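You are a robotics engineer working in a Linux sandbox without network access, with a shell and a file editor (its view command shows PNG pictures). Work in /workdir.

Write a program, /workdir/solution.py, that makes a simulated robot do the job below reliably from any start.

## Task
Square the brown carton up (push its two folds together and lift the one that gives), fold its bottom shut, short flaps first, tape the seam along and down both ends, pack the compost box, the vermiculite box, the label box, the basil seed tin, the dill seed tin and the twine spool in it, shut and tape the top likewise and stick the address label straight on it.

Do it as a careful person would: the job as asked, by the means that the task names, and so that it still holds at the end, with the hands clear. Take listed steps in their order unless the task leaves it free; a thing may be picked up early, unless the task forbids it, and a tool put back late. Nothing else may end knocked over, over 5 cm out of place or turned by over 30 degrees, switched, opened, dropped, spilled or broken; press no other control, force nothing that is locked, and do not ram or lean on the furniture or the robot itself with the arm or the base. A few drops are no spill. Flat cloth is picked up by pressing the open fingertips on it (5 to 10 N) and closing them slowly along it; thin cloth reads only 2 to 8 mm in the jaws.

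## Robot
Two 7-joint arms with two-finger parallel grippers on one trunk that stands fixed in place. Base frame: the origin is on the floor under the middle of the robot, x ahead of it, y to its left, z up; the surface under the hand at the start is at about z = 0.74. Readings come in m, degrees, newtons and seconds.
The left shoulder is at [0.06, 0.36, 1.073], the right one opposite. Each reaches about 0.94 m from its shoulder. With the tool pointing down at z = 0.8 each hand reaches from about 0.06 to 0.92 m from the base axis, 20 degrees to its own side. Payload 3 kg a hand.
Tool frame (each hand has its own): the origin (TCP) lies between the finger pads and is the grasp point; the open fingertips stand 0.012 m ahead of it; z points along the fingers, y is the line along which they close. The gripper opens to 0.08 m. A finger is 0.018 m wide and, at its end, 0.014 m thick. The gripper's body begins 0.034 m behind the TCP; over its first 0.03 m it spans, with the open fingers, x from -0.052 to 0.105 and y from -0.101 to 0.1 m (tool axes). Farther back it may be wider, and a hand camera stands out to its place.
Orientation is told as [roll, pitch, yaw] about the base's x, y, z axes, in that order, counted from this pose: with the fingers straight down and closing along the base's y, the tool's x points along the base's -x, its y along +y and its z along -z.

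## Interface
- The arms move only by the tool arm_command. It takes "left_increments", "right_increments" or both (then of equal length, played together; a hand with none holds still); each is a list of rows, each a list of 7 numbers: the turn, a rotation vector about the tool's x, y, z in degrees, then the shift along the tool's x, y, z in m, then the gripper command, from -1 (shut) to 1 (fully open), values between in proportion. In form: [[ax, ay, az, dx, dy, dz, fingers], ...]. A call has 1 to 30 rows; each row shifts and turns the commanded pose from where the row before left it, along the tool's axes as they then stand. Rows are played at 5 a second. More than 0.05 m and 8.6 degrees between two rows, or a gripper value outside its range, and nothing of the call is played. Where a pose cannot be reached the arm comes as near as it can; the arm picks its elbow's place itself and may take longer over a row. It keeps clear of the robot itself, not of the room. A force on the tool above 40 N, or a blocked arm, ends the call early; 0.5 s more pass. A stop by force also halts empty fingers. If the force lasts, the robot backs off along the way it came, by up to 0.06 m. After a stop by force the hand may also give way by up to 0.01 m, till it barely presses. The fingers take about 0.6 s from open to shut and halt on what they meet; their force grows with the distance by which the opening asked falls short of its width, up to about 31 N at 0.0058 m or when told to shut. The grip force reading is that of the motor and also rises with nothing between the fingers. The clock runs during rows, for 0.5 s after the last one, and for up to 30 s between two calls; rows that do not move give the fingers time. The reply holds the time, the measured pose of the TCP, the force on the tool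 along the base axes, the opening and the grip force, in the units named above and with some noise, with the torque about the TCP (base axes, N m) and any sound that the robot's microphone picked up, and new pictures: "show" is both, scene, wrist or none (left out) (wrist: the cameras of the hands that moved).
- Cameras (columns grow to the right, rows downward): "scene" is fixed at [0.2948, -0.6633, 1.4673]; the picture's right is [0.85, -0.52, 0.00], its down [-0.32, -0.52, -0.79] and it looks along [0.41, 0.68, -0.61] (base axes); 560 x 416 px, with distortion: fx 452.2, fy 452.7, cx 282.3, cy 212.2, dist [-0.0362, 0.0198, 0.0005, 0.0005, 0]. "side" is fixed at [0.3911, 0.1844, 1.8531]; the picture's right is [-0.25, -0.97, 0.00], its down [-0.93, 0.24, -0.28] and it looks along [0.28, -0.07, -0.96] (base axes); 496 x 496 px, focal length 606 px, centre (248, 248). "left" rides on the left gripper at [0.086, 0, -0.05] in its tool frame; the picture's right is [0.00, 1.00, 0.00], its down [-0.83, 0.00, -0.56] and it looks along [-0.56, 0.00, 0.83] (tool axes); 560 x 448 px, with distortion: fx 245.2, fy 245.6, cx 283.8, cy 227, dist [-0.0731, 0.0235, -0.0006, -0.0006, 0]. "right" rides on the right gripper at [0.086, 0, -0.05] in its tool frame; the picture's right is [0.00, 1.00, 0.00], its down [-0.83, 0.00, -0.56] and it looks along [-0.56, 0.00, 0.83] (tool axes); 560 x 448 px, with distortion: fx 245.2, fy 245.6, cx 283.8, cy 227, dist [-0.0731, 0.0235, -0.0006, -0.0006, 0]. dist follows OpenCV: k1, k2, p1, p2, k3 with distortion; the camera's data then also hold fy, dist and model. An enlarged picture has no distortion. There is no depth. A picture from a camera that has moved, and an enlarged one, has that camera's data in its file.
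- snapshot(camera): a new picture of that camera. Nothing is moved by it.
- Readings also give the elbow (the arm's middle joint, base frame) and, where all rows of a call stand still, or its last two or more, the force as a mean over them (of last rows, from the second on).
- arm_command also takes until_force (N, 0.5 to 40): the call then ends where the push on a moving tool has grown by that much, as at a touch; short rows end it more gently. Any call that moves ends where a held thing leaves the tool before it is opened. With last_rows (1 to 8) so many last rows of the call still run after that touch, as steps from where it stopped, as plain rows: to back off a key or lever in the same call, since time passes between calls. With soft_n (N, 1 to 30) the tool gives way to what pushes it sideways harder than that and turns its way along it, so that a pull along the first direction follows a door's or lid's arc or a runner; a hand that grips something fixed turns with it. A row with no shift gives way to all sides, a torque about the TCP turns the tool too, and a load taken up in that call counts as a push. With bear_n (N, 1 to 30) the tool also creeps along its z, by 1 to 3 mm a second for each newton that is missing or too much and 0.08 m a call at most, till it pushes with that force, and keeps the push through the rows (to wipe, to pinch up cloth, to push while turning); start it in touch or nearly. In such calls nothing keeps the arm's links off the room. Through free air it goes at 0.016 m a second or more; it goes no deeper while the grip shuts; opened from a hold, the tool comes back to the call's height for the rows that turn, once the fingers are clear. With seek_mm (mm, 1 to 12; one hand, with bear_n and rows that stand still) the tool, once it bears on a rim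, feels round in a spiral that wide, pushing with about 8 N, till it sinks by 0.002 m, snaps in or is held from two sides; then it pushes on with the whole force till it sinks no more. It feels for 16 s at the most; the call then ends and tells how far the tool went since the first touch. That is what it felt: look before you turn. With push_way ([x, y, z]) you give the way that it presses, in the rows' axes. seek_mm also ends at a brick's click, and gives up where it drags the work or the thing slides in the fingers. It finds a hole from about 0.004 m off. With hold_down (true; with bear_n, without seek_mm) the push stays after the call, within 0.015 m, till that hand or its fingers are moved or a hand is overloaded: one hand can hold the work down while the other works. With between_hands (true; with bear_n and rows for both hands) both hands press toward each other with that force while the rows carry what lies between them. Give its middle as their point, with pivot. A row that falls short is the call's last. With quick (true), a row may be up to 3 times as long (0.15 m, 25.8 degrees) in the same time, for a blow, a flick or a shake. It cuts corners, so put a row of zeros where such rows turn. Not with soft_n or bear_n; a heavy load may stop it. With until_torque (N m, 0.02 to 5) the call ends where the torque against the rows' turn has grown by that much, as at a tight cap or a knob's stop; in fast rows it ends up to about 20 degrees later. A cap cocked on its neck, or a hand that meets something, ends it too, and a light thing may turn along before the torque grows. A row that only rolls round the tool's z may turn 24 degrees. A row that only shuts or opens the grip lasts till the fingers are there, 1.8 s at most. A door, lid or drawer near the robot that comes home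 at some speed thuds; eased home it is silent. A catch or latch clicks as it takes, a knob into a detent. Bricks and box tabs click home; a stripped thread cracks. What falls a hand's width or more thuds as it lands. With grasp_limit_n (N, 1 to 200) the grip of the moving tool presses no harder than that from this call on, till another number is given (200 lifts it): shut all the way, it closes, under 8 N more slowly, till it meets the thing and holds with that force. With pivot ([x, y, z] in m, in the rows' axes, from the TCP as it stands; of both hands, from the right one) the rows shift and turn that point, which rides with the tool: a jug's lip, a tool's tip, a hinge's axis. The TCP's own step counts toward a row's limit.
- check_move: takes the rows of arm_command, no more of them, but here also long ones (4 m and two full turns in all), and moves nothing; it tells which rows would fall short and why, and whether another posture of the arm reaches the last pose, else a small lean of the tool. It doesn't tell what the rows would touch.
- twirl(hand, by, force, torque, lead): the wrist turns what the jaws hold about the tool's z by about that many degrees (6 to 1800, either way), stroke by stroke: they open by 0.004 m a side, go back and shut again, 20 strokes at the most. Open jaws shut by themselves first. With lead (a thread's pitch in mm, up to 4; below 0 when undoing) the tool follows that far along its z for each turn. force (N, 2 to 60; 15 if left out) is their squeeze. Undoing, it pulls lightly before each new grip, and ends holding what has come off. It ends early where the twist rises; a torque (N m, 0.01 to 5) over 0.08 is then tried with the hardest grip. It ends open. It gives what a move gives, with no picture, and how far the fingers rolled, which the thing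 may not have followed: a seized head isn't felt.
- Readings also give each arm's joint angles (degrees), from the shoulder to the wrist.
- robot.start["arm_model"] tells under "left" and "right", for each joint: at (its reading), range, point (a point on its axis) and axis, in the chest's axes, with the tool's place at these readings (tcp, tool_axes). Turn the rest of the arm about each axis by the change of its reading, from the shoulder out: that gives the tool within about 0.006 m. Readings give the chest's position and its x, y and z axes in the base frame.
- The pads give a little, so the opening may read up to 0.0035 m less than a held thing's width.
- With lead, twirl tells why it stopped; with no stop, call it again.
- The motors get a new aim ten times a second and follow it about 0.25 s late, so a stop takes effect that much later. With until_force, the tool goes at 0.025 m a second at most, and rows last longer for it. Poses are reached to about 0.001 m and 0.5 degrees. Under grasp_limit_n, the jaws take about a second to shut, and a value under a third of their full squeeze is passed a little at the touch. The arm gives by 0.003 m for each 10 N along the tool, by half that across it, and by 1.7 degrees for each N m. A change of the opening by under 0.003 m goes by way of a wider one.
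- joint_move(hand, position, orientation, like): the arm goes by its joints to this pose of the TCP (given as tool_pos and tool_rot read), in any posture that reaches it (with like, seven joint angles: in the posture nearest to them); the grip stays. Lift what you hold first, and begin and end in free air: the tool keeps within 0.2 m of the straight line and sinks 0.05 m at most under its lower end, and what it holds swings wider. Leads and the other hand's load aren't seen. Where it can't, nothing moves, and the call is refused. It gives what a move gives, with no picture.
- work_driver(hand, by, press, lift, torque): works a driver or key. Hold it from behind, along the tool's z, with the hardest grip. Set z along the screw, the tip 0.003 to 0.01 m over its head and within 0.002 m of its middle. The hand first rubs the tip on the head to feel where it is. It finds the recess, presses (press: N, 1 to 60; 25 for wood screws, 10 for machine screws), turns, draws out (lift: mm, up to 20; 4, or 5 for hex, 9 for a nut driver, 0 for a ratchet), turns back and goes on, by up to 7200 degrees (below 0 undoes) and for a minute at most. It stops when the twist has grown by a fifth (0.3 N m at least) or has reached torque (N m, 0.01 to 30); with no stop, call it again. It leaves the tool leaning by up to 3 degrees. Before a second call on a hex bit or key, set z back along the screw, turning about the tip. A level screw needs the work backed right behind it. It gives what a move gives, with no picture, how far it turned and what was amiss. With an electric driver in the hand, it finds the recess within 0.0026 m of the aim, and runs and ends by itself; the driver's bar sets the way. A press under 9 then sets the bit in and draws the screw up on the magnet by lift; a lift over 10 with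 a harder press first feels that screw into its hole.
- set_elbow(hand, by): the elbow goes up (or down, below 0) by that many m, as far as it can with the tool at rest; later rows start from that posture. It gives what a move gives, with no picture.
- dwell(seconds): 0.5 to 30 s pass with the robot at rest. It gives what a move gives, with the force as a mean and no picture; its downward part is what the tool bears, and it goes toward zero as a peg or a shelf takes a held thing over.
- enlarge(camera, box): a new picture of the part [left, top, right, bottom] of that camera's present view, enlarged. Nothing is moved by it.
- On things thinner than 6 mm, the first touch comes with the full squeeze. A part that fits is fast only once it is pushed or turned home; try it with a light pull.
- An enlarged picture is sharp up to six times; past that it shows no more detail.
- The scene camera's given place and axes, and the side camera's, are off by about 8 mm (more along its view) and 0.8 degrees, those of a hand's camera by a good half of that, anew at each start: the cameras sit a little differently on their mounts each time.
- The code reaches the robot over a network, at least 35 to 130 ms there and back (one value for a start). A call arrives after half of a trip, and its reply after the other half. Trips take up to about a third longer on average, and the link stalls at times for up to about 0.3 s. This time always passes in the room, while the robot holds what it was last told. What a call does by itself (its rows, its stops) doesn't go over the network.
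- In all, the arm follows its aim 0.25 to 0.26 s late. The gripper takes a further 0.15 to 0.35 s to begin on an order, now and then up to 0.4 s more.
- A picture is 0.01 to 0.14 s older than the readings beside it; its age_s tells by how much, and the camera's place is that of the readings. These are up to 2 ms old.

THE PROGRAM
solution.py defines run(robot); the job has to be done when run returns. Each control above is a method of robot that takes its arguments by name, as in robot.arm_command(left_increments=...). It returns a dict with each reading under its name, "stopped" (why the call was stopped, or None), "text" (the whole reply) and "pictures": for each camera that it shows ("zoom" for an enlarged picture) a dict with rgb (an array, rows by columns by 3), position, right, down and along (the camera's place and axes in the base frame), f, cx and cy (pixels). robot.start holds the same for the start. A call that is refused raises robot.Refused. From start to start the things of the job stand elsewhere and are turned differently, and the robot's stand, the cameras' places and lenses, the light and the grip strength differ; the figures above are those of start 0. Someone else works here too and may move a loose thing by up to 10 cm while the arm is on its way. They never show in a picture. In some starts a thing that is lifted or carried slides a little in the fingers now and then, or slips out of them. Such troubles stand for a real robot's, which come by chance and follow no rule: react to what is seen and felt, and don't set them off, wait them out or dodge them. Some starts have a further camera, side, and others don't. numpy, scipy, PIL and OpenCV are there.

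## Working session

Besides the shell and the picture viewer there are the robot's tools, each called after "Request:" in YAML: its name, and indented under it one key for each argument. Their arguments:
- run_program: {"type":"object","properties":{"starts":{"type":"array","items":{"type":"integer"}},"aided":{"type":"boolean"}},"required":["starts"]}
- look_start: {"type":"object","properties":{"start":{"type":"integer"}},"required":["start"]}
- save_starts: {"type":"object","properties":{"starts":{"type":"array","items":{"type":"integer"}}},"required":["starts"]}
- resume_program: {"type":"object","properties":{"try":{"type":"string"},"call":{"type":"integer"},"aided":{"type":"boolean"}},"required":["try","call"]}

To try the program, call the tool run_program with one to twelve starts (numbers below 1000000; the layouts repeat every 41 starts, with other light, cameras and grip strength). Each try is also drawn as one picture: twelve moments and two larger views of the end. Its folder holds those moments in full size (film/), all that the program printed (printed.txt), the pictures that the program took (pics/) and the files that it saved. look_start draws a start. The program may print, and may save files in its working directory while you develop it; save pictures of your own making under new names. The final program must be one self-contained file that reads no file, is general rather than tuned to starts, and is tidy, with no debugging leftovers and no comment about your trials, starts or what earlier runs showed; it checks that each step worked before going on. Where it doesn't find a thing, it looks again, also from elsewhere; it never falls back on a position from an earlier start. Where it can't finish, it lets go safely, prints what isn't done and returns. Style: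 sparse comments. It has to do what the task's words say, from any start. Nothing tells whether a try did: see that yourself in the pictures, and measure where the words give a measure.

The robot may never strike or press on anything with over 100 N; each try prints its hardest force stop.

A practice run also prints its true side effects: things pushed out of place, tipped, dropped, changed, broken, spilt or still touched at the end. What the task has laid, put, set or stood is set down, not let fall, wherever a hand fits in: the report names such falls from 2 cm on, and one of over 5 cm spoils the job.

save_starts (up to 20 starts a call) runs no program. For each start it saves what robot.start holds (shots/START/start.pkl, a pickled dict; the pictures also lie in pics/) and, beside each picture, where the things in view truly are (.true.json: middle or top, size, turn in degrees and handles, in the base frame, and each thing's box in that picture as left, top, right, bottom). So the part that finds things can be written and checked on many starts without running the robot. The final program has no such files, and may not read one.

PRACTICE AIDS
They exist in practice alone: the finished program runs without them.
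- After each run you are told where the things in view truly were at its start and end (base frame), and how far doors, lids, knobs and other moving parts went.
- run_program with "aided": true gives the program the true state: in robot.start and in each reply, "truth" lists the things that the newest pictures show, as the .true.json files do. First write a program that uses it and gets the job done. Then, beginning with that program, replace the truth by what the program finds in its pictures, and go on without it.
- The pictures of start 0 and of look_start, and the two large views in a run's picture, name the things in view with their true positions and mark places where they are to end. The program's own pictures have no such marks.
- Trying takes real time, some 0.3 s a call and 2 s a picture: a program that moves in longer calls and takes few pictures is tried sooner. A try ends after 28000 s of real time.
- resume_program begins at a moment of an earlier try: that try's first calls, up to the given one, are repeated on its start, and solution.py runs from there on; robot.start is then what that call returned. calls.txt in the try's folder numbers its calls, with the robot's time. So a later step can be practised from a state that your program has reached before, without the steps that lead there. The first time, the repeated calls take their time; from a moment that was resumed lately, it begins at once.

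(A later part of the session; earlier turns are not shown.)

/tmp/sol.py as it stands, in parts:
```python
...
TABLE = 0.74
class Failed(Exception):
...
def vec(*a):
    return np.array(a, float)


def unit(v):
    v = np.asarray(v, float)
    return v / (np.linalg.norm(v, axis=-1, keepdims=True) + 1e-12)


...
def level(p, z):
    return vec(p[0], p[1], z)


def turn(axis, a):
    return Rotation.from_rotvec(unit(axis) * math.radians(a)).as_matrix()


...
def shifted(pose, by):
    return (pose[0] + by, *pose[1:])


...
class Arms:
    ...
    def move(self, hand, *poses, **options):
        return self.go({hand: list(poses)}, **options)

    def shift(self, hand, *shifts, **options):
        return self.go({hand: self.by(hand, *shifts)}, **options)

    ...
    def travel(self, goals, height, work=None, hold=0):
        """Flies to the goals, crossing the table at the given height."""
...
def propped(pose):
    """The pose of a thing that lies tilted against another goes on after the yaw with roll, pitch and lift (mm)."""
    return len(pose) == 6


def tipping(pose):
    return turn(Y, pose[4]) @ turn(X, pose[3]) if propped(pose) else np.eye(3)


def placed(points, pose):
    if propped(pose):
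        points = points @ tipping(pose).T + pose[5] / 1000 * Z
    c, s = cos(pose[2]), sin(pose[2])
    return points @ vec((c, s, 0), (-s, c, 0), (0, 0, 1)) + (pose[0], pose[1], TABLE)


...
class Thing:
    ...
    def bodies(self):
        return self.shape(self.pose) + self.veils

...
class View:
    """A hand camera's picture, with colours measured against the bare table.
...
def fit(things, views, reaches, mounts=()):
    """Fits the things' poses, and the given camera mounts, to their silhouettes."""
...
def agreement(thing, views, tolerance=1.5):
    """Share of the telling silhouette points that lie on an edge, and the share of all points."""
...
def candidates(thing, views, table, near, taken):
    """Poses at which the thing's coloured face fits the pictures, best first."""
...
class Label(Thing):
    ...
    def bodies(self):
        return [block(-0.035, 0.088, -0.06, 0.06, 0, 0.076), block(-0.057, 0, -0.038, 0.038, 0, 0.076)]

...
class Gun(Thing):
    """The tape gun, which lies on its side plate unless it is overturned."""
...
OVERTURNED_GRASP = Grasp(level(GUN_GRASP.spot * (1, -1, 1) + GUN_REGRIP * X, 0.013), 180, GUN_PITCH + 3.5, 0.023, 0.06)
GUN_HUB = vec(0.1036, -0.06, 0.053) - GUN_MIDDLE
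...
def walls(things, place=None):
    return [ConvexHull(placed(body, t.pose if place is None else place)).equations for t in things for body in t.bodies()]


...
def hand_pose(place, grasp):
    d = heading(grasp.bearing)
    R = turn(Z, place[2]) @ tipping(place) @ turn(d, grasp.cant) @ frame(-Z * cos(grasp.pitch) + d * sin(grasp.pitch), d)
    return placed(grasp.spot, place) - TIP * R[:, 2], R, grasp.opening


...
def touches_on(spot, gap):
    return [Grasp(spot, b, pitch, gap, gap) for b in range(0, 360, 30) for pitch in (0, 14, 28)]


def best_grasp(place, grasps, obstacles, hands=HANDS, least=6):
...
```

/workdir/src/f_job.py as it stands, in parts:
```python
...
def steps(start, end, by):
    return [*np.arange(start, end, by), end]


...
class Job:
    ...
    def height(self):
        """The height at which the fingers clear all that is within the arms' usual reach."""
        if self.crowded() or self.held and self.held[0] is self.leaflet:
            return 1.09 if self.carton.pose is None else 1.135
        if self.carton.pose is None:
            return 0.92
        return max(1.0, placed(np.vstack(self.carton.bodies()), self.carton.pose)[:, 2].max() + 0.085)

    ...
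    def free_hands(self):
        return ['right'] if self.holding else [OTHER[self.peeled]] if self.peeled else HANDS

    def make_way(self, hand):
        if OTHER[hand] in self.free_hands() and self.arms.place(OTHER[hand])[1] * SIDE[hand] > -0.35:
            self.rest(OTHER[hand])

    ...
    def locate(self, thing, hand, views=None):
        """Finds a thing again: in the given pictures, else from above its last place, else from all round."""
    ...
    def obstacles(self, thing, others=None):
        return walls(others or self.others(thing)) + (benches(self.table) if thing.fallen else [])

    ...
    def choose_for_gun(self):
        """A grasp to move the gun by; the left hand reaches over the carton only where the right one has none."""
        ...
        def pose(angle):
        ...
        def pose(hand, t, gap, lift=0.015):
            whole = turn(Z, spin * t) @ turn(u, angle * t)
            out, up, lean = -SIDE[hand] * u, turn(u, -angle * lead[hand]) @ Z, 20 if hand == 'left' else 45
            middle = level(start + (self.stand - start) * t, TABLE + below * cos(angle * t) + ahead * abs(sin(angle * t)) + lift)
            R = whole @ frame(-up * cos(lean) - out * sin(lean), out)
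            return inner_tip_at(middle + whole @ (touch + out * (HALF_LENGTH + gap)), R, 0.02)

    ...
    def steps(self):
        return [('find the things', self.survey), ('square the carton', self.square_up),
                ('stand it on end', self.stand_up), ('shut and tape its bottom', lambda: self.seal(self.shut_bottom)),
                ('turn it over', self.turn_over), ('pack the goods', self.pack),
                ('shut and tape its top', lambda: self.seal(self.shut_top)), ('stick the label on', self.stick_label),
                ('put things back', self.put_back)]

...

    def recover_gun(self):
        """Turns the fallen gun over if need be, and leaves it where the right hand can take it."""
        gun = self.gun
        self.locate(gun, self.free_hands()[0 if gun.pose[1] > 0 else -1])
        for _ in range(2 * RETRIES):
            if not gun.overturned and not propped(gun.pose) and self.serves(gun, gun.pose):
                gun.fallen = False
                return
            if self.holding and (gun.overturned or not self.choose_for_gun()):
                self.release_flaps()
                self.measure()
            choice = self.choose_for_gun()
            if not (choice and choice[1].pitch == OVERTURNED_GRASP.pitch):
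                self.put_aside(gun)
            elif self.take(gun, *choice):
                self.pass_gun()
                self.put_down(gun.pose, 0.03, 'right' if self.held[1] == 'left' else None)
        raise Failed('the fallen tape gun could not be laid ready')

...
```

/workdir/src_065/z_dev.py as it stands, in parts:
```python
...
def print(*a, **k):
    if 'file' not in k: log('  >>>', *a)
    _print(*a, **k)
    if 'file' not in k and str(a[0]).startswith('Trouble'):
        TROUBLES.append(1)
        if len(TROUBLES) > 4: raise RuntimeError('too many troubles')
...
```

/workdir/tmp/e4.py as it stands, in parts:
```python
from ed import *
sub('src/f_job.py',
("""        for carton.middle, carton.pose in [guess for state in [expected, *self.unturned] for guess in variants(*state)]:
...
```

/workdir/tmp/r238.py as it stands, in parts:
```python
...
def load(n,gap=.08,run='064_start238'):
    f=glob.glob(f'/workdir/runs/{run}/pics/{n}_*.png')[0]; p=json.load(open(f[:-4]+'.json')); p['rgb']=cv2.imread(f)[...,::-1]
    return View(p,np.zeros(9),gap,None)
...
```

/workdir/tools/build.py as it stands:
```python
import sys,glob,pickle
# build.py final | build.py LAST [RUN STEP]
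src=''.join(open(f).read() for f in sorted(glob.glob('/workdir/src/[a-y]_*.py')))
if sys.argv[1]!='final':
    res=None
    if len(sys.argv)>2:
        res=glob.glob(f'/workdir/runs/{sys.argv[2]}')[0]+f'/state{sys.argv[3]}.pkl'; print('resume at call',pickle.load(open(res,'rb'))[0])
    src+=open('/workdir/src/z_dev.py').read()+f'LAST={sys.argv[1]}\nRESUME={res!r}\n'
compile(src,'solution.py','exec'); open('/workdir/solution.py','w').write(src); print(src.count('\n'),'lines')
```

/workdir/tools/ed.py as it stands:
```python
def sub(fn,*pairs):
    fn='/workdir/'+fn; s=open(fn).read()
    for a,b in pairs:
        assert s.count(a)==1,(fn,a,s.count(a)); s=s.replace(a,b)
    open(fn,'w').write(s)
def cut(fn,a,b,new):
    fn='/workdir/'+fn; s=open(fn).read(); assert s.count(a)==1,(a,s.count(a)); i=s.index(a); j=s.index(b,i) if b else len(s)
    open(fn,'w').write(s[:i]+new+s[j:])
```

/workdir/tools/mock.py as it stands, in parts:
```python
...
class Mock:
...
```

Request:
run_program:
  starts: [279,244,245,258]

```text
start 279: the program ran to its end; ended at 1344 s after 663 calls; force stops 0; side effects: none; picture: runs/066_start279/film.png
truly, at the start (base frame, m): brown carton middle [0.587, 0.007, 0.742], turned 1.0 degrees; compost box middle [0.776, -0.222, 0.76], turned 76.0 degrees; brown carton inside top [0.588, -0.037, 0.818], turned 1.0 degrees; vermiculite box middle [0.586, -0.375, 0.758], turned -164.0 degrees; label box middle [0.399, -0.201, 0.75], turned -76.0 degrees; basil seed tin middle [0.679, -0.233, 0.752], turned -162.0 degrees; dill seed tin middle [0.506, -0.253, 0.752], turned -114.0 degrees; twine spool middle [0.379, -0.312, 0.76], turned -122.0 degrees; address label middle [0.432, 0.402, 0.815], turned 76.0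 degrees; brown carton left top flap middle [0.556, 0.092, 0.748], turned to 0.0 degrees (shut 90.0, open 0.0); brown carton front top flap middle [0.586, 0.096, 0.742], turned to 0.0 degrees (shut 90.0, open 0.0); brown carton back top flap middle [0.736, 0.099, 0.751], turned to 0.0 degrees (shut 90.0, open 0.0); brown carton left wall middle [0.557, 0.007, 0.748], turned to 2.0 degrees (shut 90.0, open 0.0); brown carton back wall middle [0.737, 0.01, 0.751], turned to 178.0 degrees (shut 90.0, open 0.0); leaflet middle [0.356, 0.083, 0.873], turned 90.0 degrees; brown carton left bottom flap middle [0.559, -0.078, 0.748], turned to 0.0 degrees (shut 90.0, open 0.0)
truly, at the end (base frame, m): brown carton middle [0.675, 0.029, 0.793], turned -91.0 degrees; compost box middle [0.58, 0.076, 0.767], turned -91.0 degrees; brown carton inside top [0.598, 0.03, 0.748], turned -91.0 degrees; vermiculite box middle [0.575, -0.022, 0.765], turned 89.0 degrees; label box middle [0.63, 0.05, 0.756], turned 91.0 degrees; basil seed tin middle [0.577, 0.069, 0.8], turned -141.0 degrees; dill seed tin middle [0.574, 0.017, 0.797], turned 109.0 degrees; twine spool middle [0.622, -0.026, 0.767], turned -72.0 degrees; address label middle [0.636, 0.033, 0.845], turned 179.0 degrees; red tape gun middle [0.624, 0.486, 0.769], turned 119.0 degrees; label feeder middle [0.407, 0.408, 0.777], turned 76.0 degrees
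truly, parts that move: brown carton left top flap turns from 90 (shut) to 0 (open) degrees: 0 at the start, 0 to 92.6 on the way, 89.7 at the end; brown carton front top flap turns from 90 (shut) to 0 (open) degrees: 0 at the start, -132.6 to 90.2 on the way, 90 at the end; brown carton back top flap turns from 90 (shut) to 0 (open) degrees: 0 at the start, -134.7 to 90.2 on the way, 89.8 at the end; brown carton left wall turns from 90 (shut) to 0 (open) degrees: 2 at the start, 2 to 92.5 on the way, 89.8 at the end; brown carton back wall turns from 90 (shut) to 0 (open) degrees: 178 at the start, 47.3 to 178 on the way, 90.2 at the end; brown carton left bottom flap turns from 90 (shut) to 0 (open) degrees: 0 at the start, 0 to 143.7 on the way, 89.7 at the end; brown carton front bottom flap turns from 90 (shut) to 0 (open) degrees: 0 at the start, -68.9 to 90.3 on the way, 90 at the end; brown carton back bottom flap turns from 90 (shut) to 0 (open) degrees: 0 at the start, -70 to 90.3 on the way, 90 at the end
The carton is packed, taped and labelled.

start 244: the program ran to its end; ended at 789 s after 390 calls; force stops 0; side effects: none; picture: runs/066_start244/film.png
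truly, at the start (base frame, m): brown carton middle [0.645, 0.011, 0.742], turned -102.0 degrees; compost box middle [0.626, 0.379, 0.76], turned 44.0 degrees; brown carton inside top [0.601, 0.021, 0.818], turned -102.0 degrees; vermiculite box middle [0.563, 0.195, 0.758], turned -69.0 degrees; label box middle [0.73, 0.22, 0.75], turned -21.0 degrees; basil seed tin middle [0.463, 0.18, 0.752], turned 53.0 degrees; dill seed tin middle [0.442, 0.286, 0.752], turned -88.0 degrees; twine spool middle [0.845, 0.35, 0.76], turned -5.0 degrees; address label middle [0.854, -0.369, 0.815], turned -67.0 degrees; brown carton back bottom flap middle [0.526, -0.116, 0.751], turned to 0.0 degrees (shut 90.0, open 0.0); brown carton right bottom flap middle [0.524, -0.147, 0.744], turned to -0.0 degrees (shut 90.0, open 0.0); brown carton front bottom flap middle [0.558, 0.03, 0.742], turned to 0.0 degrees (shut 90.0, open 0.0); brown carton left bottom flap middle [0.568, 0.059, 0.748], turned to 0.0 degrees (shut 90.0, open 0.0); brown carton back wall middle [0.613, -0.135, 0.751], turned to 178.0 degrees (shut 90.0, open 0.0); brown carton right wall middle [0.607, -0.165, 0.744], turned to 2.0 degrees (shut 90.0, open 0.0); brown carton left wall middle [0.651, 0.041, 0.748], turned to 2.0 degrees (shut 90.0, open 0.0)
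truly, at the end (base frame, m): brown carton middle [0.396, -0.073, 0.866], turned -55.0 degrees; compost box middle [0.626, 0.379, 0.76], turned 44.0 degrees; brown carton inside top [0.459, -0.028, 0.911], turned -55.0 degrees; vermiculite box middle [0.563, 0.195, 0.758], turned -69.0 degrees; label box middle [0.73, 0.22, 0.75], turned -21.0 degrees; basil seed tin middle [0.522, 0.285, 0.752], turned 53.0 degrees; dill seed tin middle [0.442, 0.286, 0.752], turned -88.0 degrees; twine spool middle [0.845, 0.35, 0.76], turned -5.0 degrees; address label middle [0.854, -0.369, 0.815], turned -67.0 degrees; red tape gun middle [0.676, -0.358, 0.789], turned 105.0 degrees; brown carton right wall middle [0.521, -0.117, 0.866], turned to 88.7 degrees (shut 90.0, open 0.0); brown carton right bottom flap middle [0.5, -0.085, 0.914], turned to 88.1 degrees (shut 90.0, open 0.0); label feeder middle [0.878, -0.359, 0.777], turned -67.0 degrees
truly, parts that move: brown carton back bottom flap turns from 90 (shut) to 0 (open) degrees: 0 at the start, -68.8 to 90 on the way, 53 at the end; brown carton right bottom flap turns from 90 (shut) to 0 (open) degrees: -0 at the start, -0 to 145.3 on the way, 88.1 at the end; brown carton front bottom flap turns from 90 (shut) to 0 (open) degrees: 0 at the start, -69.4 to 90.3 on the way, 53.3 at the end; brown carton left bottom flap turns from 90 (shut) to 0 (open) degrees: 0 at the start, 0 to 144.8 on the way, 88.1 at the end; brown carton back wall turns from 90 (shut) to 0 (open) degrees: 178 at the start, 46.3 to 178 on the way, 91.3 at the end; brown carton right wall turns from 90 (shut) to 0 (open) degrees: 2 at the start, 2 to 133.7 on the way, 88.7 at the end; brown carton left wall turns from 90 (shut) to 0 (open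) degrees: 2 at the start, 2 to 91.8 on the way, 88.7 at the end; brown carton right top flap turns from 90 (shut) to 0 (open) degrees: -0 at the start, -0.5 to -0 on the way, -0.5 at the end
Trouble: stopped in row 13 (right hand): the held thing left the tool.
Trouble: the tape gun is not to be found.
Trouble: no hand gets at the tape gun.
Trouble: no hand gets at the tape gun.
Trouble: the tape gun is not to be found.
Trouble: no hand gets at the tape gun.
Trouble: no hand gets at the tape gun.
Trouble: no hand gets at the tape gun.
Trouble: no hand gets at the tape gun.
Stopped: it did not work out. Not done: shut and tape its bottom, turn it over, pack the goods, shut and tape its top, stick the label on, put things back.

start 245: the program ran to its end; ended at 986 s after 488 calls; force stops 0; side effects: none; picture: runs/066_start245/film.png
truly, at the start (base frame, m): brown carton middle [0.615, 0.087, 0.742], turned -107.0 degrees; compost box middle [0.443, 0.265, 0.76], turned -131.0 degrees; brown carton inside top [0.572, 0.1, 0.818], turned -107.0 degrees; vermiculite box middle [0.433, 0.167, 0.758], turned 156.0 degrees; label box middle [0.753, 0.208, 0.75], turned 96.0 degrees; basil seed tin middle [0.733, 0.317, 0.752], turned 155.0 degrees; dill seed tin middle [0.756, -0.068, 0.752], turned 95.0 degrees; twine spool middle [0.601, 0.253, 0.76], turned -38.0 degrees; address label middle [0.859, -0.364, 0.815], turned -100.0 degrees; brown carton left bottom flap middle [0.543, 0.141, 0.748], turned to 0.0 degrees (shut 90.0, open 0.0); brown carton right top flap middle [0.642, -0.11, 0.744], turned to -0.0 degrees (shut 90.0, open 0.0); brown carton back top flap middle [0.655, -0.083, 0.751], turned to 0.0 degrees (shut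 90.0, open 0.0); brown carton front bottom flap middle [0.53, 0.113, 0.742], turned to 0.0 degrees (shut 90.0, open 0.0); brown carton right wall middle [0.561, -0.085, 0.744], turned to 2.0 degrees (shut 90.0, open 0.0); brown carton back wall middle [0.57, -0.056, 0.751], turned to 178.0 degrees (shut 90.0, open 0.0); brown carton left wall middle [0.624, 0.116, 0.748], turned to 2.0 degrees (shut 90.0, open 0.0)
truly, at the end (base frame, m): brown carton middle [0.518, 0.012, 0.792], turned -56.0 degrees; compost box middle [0.412, -0.003, 0.767], turned -55.0 degrees; brown carton inside top [0.455, -0.032, 0.748], turned -56.0 degrees; vermiculite box middle [0.469, -0.089, 0.765], turned 124.0 degrees; label box middle [0.47, 0.003, 0.756], turned 125.0 degrees; basil seed tin middle [0.418, -0.009, 0.8], turned -31.0 degrees; dill seed tin middle [0.443, -0.054, 0.793], turned 26.0 degrees; twine spool middle [0.505, -0.062, 0.767], turned -44.0 degrees; address label middle [0.486, -0.019, 0.845], turned 34.0 degrees; red tape gun middle [0.451, -0.419, 0.769], turned -94.0 degrees; teaspoon middle [0.59, -0.8, 0.857], turned -15.0 degrees; bowl of vermiculite middle [0.73, -0.8, 0.875], turned -90.0 degrees; plant mister trigger middle [0.926, -0.755, 1.03], turned to -0.0 degrees (shut 0.0, open 20.0)
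truly, parts that move: brown carton left bottom flap turns from 90 (shut) to 0 (open) degrees: 0 at the start, 0 to 145.1 on the way, 89.7 at the end; brown carton right top flap turns from 90 (shut) to 0 (open) degrees: -0 at the start, -0 to 97 on the way, 89.7 at the end; brown carton back top flap turns from 90 (shut) to 0 (open) degrees: 0 at the start, -133.7 to 90.1 on the way, 89.8 at the end; brown carton front bottom flap turns from 90 (shut) to 0 (open) degrees: 0 at the start, -68.9 to 90.3 on the way, 90 at the end; brown carton right wall turns from 90 (shut) to 0 (open) degrees: 2 at the start, 2 to 133.6 on the way, 88.8 at the end; brown carton back wall turns from 90 (shut) to 0 (open) degrees: 178 at the start, 46.4 to 178 on the way, 91.2 at the end; brown carton left wall turns from 90 (shut) to 0 (open) degrees: 2 at the start, 2 to 91.9 on the way, 88.8 at the end; brown carton right bottom flap turns from 90 (shut) to 0 (open) degrees: -0 at the start, -0 to 143.4 on the way, 89.7 at the end
The carton is packed, taped and labelled.

start 258: the program ran to its end; ended at 938 s after 473 calls; force stops 0; side effects: none; picture: runs/066_start258/film.png
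truly, at the start (base frame, m): brown carton middle [0.584, -0.068, 0.742], turned -165.0 degrees; compost box middle [0.567, 0.17, 0.76], turned 90.0 degrees; brown carton inside top [0.572, -0.025, 0.818], turned -165.0 degrees; vermiculite box middle [0.692, 0.111, 0.758], turned -71.0 degrees; label box middle [0.931, 0.366, 0.75], turned 45.0 degrees; basil seed tin middle [0.733, 0.348, 0.752], turned -6.0 degrees; dill seed tin middle [0.708, 0.197, 0.752], turned 179.0 degrees; twine spool middle [0.784, 0.18, 0.76], turned -146.0 degrees; address label middle [0.913, -0.448, 0.815], turned -61.0 degrees; brown carton left top flap middle [0.636, -0.142, 0.748], turned to 0.0 degrees (shut 90.0, open 0.0); brown carton front top flap middle [0.608, -0.153, 0.742], turned to 0.0 degrees (shut 90.0, open 0.0); brown carton left wall middle [0.613, -0.06, 0.748], turned to 2.0 degrees (shut 90.0, open 0.0); brown carton left bottom flap middle [0.591, 0.022, 0.748], turned to 0.0 degrees (shut 90.0, open 0.0); brown carton front bottom flap middle [0.561, 0.018, 0.742], turned to 0.0 degrees (shut 90.0, open 0.0); brown carton back bottom flap middle [0.416, -0.022, 0.751], turned to 0.0 degrees (shut 90.0, open 0.0); brown carton back top flap middle [0.463, -0.193, 0.751], turned to 0.0 degrees (shut 90.0, open 0.0)
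truly, at the end (base frame, m): brown carton middle [0.51, 0.024, 0.792], turned -53.0 degrees; compost box middle [0.408, 0.001, 0.767], turned -52.0 degrees; brown carton inside top [0.449, -0.022, 0.748], turned -53.0 degrees; vermiculite box middle [0.463, -0.077, 0.765], turned 128.0 degrees; label box middle [0.458, 0.014, 0.757], turned -52.0 degrees; basil seed tin middle [0.41, 0.0, 0.8], turned 167.0 degrees; dill seed tin middle [0.444, -0.046, 0.797], turned 167.0 degrees; twine spool middle [0.497, -0.047, 0.767], turned -112.0 degrees; address label middle [0.481, -0.005, 0.845], turned 37.0 degrees; red tape gun middle [0.659, -0.516, 0.769], turned -83.0 degrees
truly, parts that move: brown carton left top flap turns from 90 (shut) to 0 (open) degrees: 0 at the start, 0 to 94 on the way, 89.7 at the end; brown carton front top flap turns from 90 (shut) to 0 (open) degrees: 0 at the start, -131.1 to 90.2 on the way, 90 at the end; brown carton left wall turns from 90 (shut) to 0 (open) degrees: 2 at the start, 2 to 92.3 on the way, 88.8 at the end; brown carton left bottom flap turns from 90 (shut) to 0 (open) degrees: 0 at the start, 0 to 143 on the way, 89.7 at the end; brown carton front bottom flap turns from 90 (shut) to 0 (open) degrees: 0 at the start, -69.4 to 90.3 on the way, 90 at the end; brown carton back bottom flap turns from 90 (shut) to 0 (open) degrees: 0 at the start, -69.7 to 90.3 on the way, 90 at the end; brown carton back top flap turns from 90 (shut) to 0 (open) degrees: 0 at the start, -132.2 to 90 on the way, 89.7 at the end; brown carton right top flap turns from 90 (shut) to 0 (open) degrees: -0 at the start, -0.1 to 95.9 on the way, 89.7 at the end
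The carton is packed, taped and labelled.
```

```bash
cd /workdir; ls runs/066_start244/pics | tail -42 | tr '\n' ' '; grep -n -A48 "^def find_fallen" src/*.py | cut -d- -f3- ; grep -n -A5 "^def propped\|^def tipping" src/*.py | cut -d- -f3-
```

```text
395_left.json 395_left.png 396_right.json 396_right.png 398_left.json 398_left.png 399_right.json 399_right.png 401_left.json 401_left.png 402_right.json 402_right.png 404_left.json 404_left.png 405_right.json 405_right.png 413_left.json 413_left.png 414_right.json 414_right.png 418_right.json 418_right.png 420_left.json 420_left.png 421_right.json 421_right.png 423_left.json 423_left.png 424_right.json 424_right.png 426_left.json 426_left.png 427_right.json 427_right.png 429_left.json 429_left.png 430_right.json 430_right.png 432_left.json 432_left.png 433_right.json 433_right.png src/c_see.py:326:def find_fallen(thing, views, table, near, taken):
    """Finds a thing that may have come to lie on any of its sides."""
    before, found = thing.pose[:3], []
    for way in thing.ways:
        thing.lay(way)
        thing.pose = before
        if find(thing, views, table, near, taken):
            found.append((sum(agreement(thing, views)), way, thing.pose))
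        for pose in candidates(thing, views, table, near, ()) if thing.may_lean and len(views) > 2 else ():
            for roll, pitch in itertools.product((-30, 30), (-12, 12)):
                thing.pose = vec(*pose, roll, pitch, 25)
                fit([thing], views, (20, 14, 10, 6, 4))
                sure, share = agreement(thing, views)
                if sure > 0.8 and share > 0.4 and dist(thing.pose[3:5]) > 10:
                    found.append((sure + share - 0.1, way, thing.pose))
    _, way, thing.pose = max(found, key=lambda f: f[0], default=(0, thing.ways[0], before))
    thing.lay(way)
    return bool(found)


def coloured(views, points, colour):
    """The share of the points in view that show the colour."""
    found = [view.sample(view.likeness(colour), points) for view in views]
    alike = np.concatenate([like[seen] for like, seen in found])
    return alike.sum() / (len(alike) + 1)


def bare_cells(views):
    """Points of the table that the pictures show bare."""
    cells = grid(0.1, 1.15, -0.85, 0.85, TABLE, 0.008)
    votes = 0
    for view in views:
        bare, seen = view.sample(view.empty, cells)
        votes = votes + (bare & seen)
    bare = cv2.morphologyEx((votes > 0).astype(np.uint8), cv2.MORPH_OPEN, np.ones((3, 3)))
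    _, labels, stats, _ = cv2.connectedComponentsWithStats(bare)
    if len(stats) < 2:
        raise Failed('the table is not in sight')
    return cells[labels == 1 + stats[1:, cv2.CC_STAT_AREA].argmax()]
src/c_see.py:35:def propped(pose):
    """The pose of a thing that lies tilted against another goes on after the yaw with roll, pitch and lift (mm)."""
    return len(pose) == 6


src/c_see.py:40:def tipping(pose):
    return turn(Y, pose[4]) @ turn(X, pose[3]) if propped(pose) else np.eye(3)


def placed(points, pose):
    if propped(pose):
```

View /workdir/runs/066_start244/film.png

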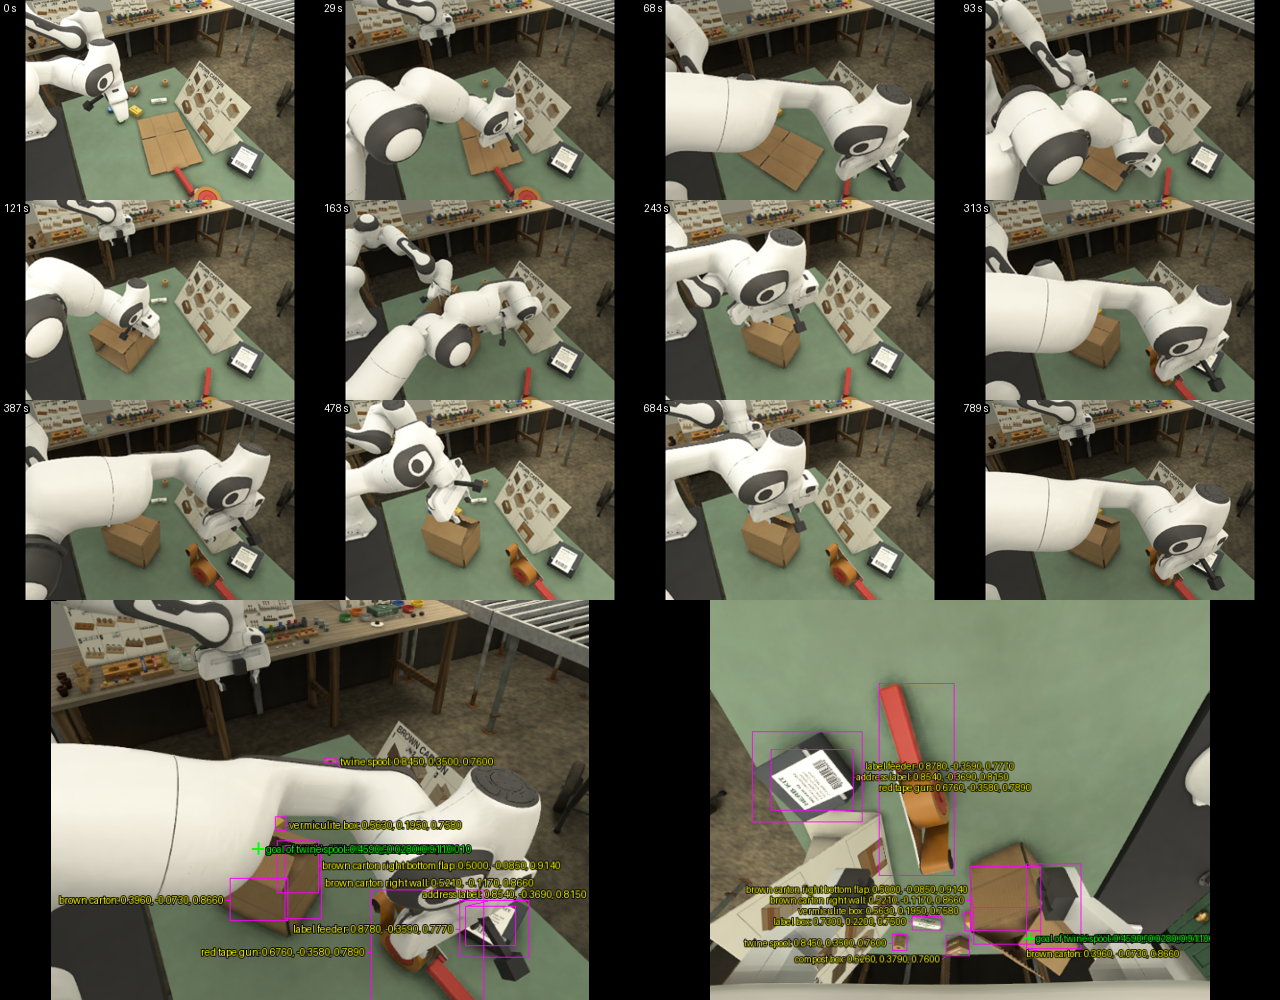

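```bash
cd /workdir; cp -r src src_066; PYTHONPATH=tools python3 - <<'EOF'
from ed import *
sub('src/f_job.py',
("""    def recover_gun(self):
""",
"""    def lay_gun_flat(self):
        \"\"\"Eases over a gun that stands on the rim of its roll, to the side that it leans to.\"\"\"
        arms, gun = self.arms, self.gun
        roll = placed(level(GUN_HUB * (1, -1 if gun.overturned else 1, 1), 0.032), gun.pose)
        back = unit(level(turn(Z, gun.pose[2]) @ tipping(gun.pose)[:, 2], 0))
        place = level(roll + 0.07 * back, 0)
        touches = touches_on((roll[2] + 0.025 - TABLE) * Z, 0.002)
        choice = best_grasp(place, touches, self.obstacles(gun) + walls([gun]), self.free_hands())
        if not choice:
            raise Failed(f'no hand gets at the {gun.name}')
        hand, start = choice[0], hand_pose(place, choice[1])
        self.make_way(hand)
        arms.travel({hand: shifted(start, 0.08 * Z)}, self.height(), {hand: [start]})
        if not arms.move(hand, start, until_force=6):
            arms.move(hand, shifted(start, -0.11 * back), until_force=10)
        arms.shift(hand, 0.01 * back, 0.1 * Z, step=0.025)
        self.locate(gun, hand)

    def recover_gun(self):
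"""),
("""            if not (choice and choice[1].pitch == OVERTURNED_GRASP.pitch):
""",
"""            if not choice and propped(gun.pose) and abs(gun.pose[3]) > 40:
                self.lay_gun_flat()
            elif not (choice and choice[1].pitch == OVERTURNED_GRASP.pitch):
"""))
EOF
python3 tools/build.py final
cat > tmp/m244.py <<'EOF'
import sys; sys.argv=['x']
__name__='m'; exec(open('/workdir/tools/mock.py').read()); FAST=True
lay=pickle.load(open('/workdir/tmp/lays/39.pkl','rb'))
m=Mock(lay,True); job=m.job=Job(m)
def find(t,*a,**k):
    if t.pose is None: t.pose=lay[0][t.name].copy()
    return True
follow=lambda *a:True; agreement=lambda *a:(1,1); fit=lambda *a,**k:0; hub_slip=lambda v:np.zeros(3); coloured=lambda v,p,c:float(len(v)>1); Job.tape_contrast=lambda j:1
bare_cells=lambda v:np.c_[lay[1],np.full(len(lay[1]),TABLE)]
find_fallen=lambda *a:True
for name,step in job.steps()[:3]: step()
for r in (70,-70):
    g=job.gun; g.fallen=True; g.pose=vec(.676,-.358,-75,r,0,0); g.pose[5]=1000*(TABLE-placed(np.vstack(g.bodies()),g.pose)[:,2].min())
    print(g.pose,placed(np.vstack(g.bodies()),g.pose)[:,2].max(),job.choose_for_gun())
    _mv=job.arms.move
    def mv(h,p,**k): print(h,p[0].round(3),p[1][:,2].round(2),p[2:],k); return _mv(h,p,**k)
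    job.arms.move=mv; job.lay_gun_flat(); job.arms.move=_mv
EOF
timeout 25 python3 tmp/m244.py 2>&1 | tail -14 | cut -c1-200
```

```text
2287 lines
[  0.676  -0.358 -75.     70.      0.     57.96 ] 0.8758180420765357 ('right', Grasp(spot=array([0.036, 0.017, 0.021]), bearing=180, pitch=25, width=0.023, opening=0.06, cant=10))
right [ 0.567 -0.35   0.838] [ 0.  0. -1.] (0.002,) {'until_force': 6}
[  0.676  -0.358 -75.    -70.      0.     58.02 ] 0.8758180420765357 None
right [ 0.761 -0.299  0.854] [ 0.  0. -1.] (0.002,) {'until_force': 6}
```

```bash
cd /workdir; grep -l "find_fallen" tmp/*.py tools/*.py | xargs ls -t | head -8; f=$(grep -l "find_fallen" tmp/*.py tools/*.py | xargs grep -l "pics\|load_view\|views_of" | xargs ls -t | head -1); echo $f; cat $f | head -30; grep -n "until_force" tools/mock.py | cut -c1-220; sed -n 92,98p src/f_job.py
```

```text
tmp/m244.py
tmp/m238.py
tmp/solution_063.py
tmp/mfuzz.py
tmp/mslip.py
tmp/mdraw.py
tmp/mprop.py
tmp/mflip.py
tmp/g1.py
import glob,pickle,numpy as np,time
exec(''.join(open(f).read() for f in sorted(glob.glob('/workdir/src/[a-y]_*.py'))))
np.set_printoptions(precision=4,suppress=True,linewidth=170)
pics,fits,mount=pickle.load(open('runs/057_start142/pics.pkl','rb')); lay,table=pickle.load(open('runs/057_start142/layout.pkl','rb'))
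D={p[0]:p for p in pics}
print([x for x in D[130][3] if 'gun' in x['name']])
def V(n): p=D[n]; return View(p[2],mount[p[1]],p[4],None)
for ns,near in (([130],vec(.695,.168,270)),([132,133,135,136,138,139,141,142,144,145],None),([117],vec(.73,.46,270)),([3,4,6,7,9,10,12,13,15,16],None)):
    g=Gun(); g.pose=vec(.695,.168,270); t=time.time()
    vs=[V(n) for n in ns if n in D]
    ok=find_fallen(g,vs,table,near,[]); print(ns,ok,g.overturned,g.pose,agreement(g,vs),time.time()-t, 'handle', placed(g.parts[0].mean(0),g.pose))
98:            s.t+=.2 if 'until_force' not in kw else max(.2,dist(r[3:6])/.025)
101:        if 'until_force' in kw and name!='take':
    def view(self, hand):
        picture = self.arms.robot.snapshot(camera=hand)['pictures'][hand]
        view = View(picture, self.arms.mount[hand], self.arms.gap(hand), self.bare[hand])
        self.bare[hand] = view.bare
        return view

    def look(self, goals, work=None):
```

```bash
cd /workdir; cat runs/066_start244/pics/418_right.json | tr -d ' \n' | cut -c1-700; echo; sed -n 90,125p src/c_see.py; grep -n -A14 "^class Mount" src/*.py | cut -d- -f3-; grep -n "self.mount" src/b_arm.py; sed -n 98,106p tools/mock.py | cut -c1-200
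```

```text
{"position":[0.6005,-0.3521,1.1628],"right":[-0.0142,0.9999,-0.0066],"down":[0.9732,0.0154,0.2294],"along":[0.2296,-0.0032,-0.9733],"f":245.2,"cx":283.8,"cy":227.0,"fy":245.6,"dist":[-0.0731,0.0235,-0.0006,-0.0006,0],"model":"radial","age_s":0.041}

class View:
    """A hand camera's picture, with colours measured against the bare table.

    The mount holds the camera's own turn and shift errors and the shift of its arm's readings.
    """

    def __init__(self, picture, mount, gap, bare):
        self.eye = vec(*picture['position'])
        self.axes = np.array([picture[k] for k in ('right', 'down', 'along')], float)
        self.focal = vec(picture['f'], picture.get('fy', picture['f']))
        self.middle = vec(picture['cx'], picture['cy'])
        self.lens = picture.get('dist', [0] * 5)
        self.mount = mount
        log = np.log(cv2.GaussianBlur(picture['rgb'].astype(np.float32), (0, 0), 0.7) + 6)
        tone = np.dstack([log[..., 0] - log[..., 1], log[..., 2] - log[..., 1], log[..., 1]])
        self.clear = np.zeros(tone.shape[:2], np.uint8)
        self.clear[3:-3, 3:-3] = 1
        for side in (1, -1):
            finger = np.vstack([block(-0.013, 0.013, gap / 2 - 0.003, gap / 2 + 0.02, -0.005, 0.015),
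                                block(-0.02, 0.02, gap / 2 - 0.003, gap / 2 + 0.045, -0.04, -0.02)])
            outline = self.distort((finger * (1, side, 1) - CAMERA) @ CAMERA_AXES)
            cv2.fillConvexPoly(self.clear, outline[hull(outline)].astype(np.int32), 0)
        values, seen = self.sample(tone, grid(0.22, 0.95, -0.55, 0.55, TABLE, 0.008).reshape(-1, 3))
        values = values[seen]
        if len(values) > 50:
            greenest = np.median(values[values[:, 0] <= np.percentile(values[:, 0], 20)], 0)
            if bare is None or dist(greenest[:2], bare[:2]) < 0.16:
                bare = greenest
                for _ in range(4):
                    alike = np.hypot(*(values - bare)[:, :2].T) < 0.06
                    bare = np.median(values[alike], 0) if alike.any() else bare
        self.bare = bare
        self.tone = (tone - bare).astype(np.float32)
        self.busy = cv2.morphologyEx(np.hypot(self.tone[..., 0], self.tone[..., 1]), cv2.MORPH_CLOSE, np.ones((3, 3)))
        self.empty = (self.busy < 0.06) & (np.abs(self.tone[..., 2] + 0.2) < 0.5)

185:        self.mount = {h: np.zeros(9) for h in HANDS}
193:        return vec(*self.last[hand + '_tool_pos']) - self.mount[hand][6:]
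366:            self.last = self.robot.joint_move(hand=hand, position=(pose[0] + self.mount[hand][6:]).tolist(),
            s.t+=.2 if 'until_force' not in kw else max(.2,dist(r[3:6])/.025)
        s.t+=.7
        if TRACE and TRACE in [f.f_code.co_name for f in fr]: print('      ',s.n,fr[0].f_code.co_name,fr[0].f_lineno,*[f'{h[0]} {s.p[h]} {s.q[h].round().astype(int).tolist()}' for h in rows])
        if 'until_force' in kw and name!='take':
            f=sys._getframe(); back=0
            while f and f.f_code.co_name!='touch': f=f.f_back
            if f: back=dist(f.f_locals['way'])
            s.p[h]=s.p[h]-back*unit(s.R[h]@r[3:6]); stop='changed by as much as was asked'
        for h in HANDS: s.F[h]=np.zeros(3)
```

View /workdir/runs/066_start244/pics/418_right.png

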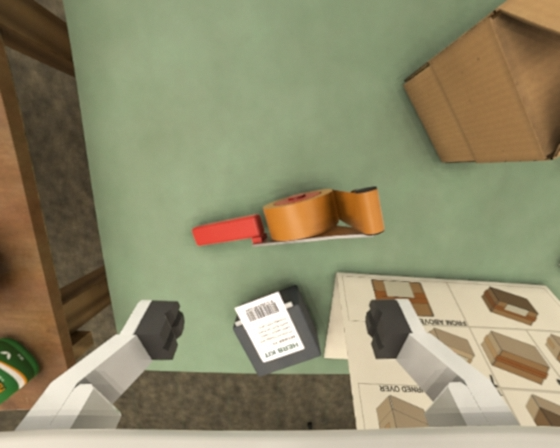

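```bash
cd /workdir; cat > tmp/g244.py <<'EOF'
import glob,pickle,json,sys,numpy as np,time
from PIL import Image
exec(''.join(open(f).read() for f in sorted(glob.glob('/workdir/src/[a-y]_*.py'))))
np.set_printoptions(precision=3,suppress=True,linewidth=170)
lay,table=pickle.load(open('tmp/lays/39.pkl','rb'))[:2]
def V(n):
    f=glob.glob(f'runs/066_start244/pics/{n}_*.json')[0]; p=json.load(open(f)); p['rgb']=np.array(Image.open(f[:-4]+'png').convert('RGB')); return View(p,np.zeros(9),.08,None)
vs=[V(n) for n in (420,421,423,424,426,427,429,430,432,433)]
g=Gun(); g.pose=vec(.68,-.36,-75); t=time.time()
if sys.argv[1]=='a':
    print(find_fallen(g,[V(418)],table,g.pose,[]),g.overturned,g.pose,flush=True)
    ok=find_fallen(g,vs,table,None,[]); print(ok,g.overturned,g.pose,agreement(g,vs),time.time()-t,flush=True)
else:
    for way in (False,True):
        g.lay(way); g.pose=vec(.68,-.36,-75)
        for c in list(candidates(g,vs,table,None,()))[:2]:
            for r in (-80,80):
                g.pose=vec(*c,r,0,55); fit([g],vs,(20,14,10,6,4)); print(way,c,r,g.pose,np.array(agreement(g,vs)),round(time.time()-t),flush=True)
EOF
(timeout 35 python3 tmp/g244.py a | sed 's/^/A /') & (timeout 35 python3 tmp/g244.py b); wait
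```

```text
False [  0.668  -0.356 280.   ] -80 [  0.647  -0.346 284.498 -90.649   5.275  58.461] [0.219 0.174] 1
False [  0.668  -0.356 280.   ] 80 [  0.704  -0.346 285.363  90.508  19.987  52.482] [0.55  0.462] 2
False [  0.684  -0.388 100.   ] -80 [  0.721  -0.402 111.295 -97.189 -25.789 -14.864] [0.179 0.126] 2
False [  0.684  -0.388 100.   ] 80 [  0.658  -0.361  97.859  72.31  -26.268  54.401] [0.199 0.144] 3
True [  0.716  -0.532 110.   ] -80 [  0.755  -0.575 106.074 -70.96   -7.923 -15.   ] [0.279 0.205] 4
True [  0.716  -0.532 110.   ] 80 [  0.694  -0.53  102.026  84.504 -22.035  16.801] [0.371 0.314] 5
True [  0.688  -0.352 290.   ] -80 [  0.65   -0.363 289.131 -87.978  20.161  50.657] [0.697 0.582] 6
True [  0.688  -0.352 290.   ] 80 [  0.7    -0.346 285.992  82.239   2.681  45.206] [0.296 0.234] 6
A False False [  0.68  -0.36 -75.  ]
A False False [  0.68  -0.36 -75.  ] (np.float64(0.02912621359223301), np.float64(0.02120141342756184)) 24.47705912590027
```

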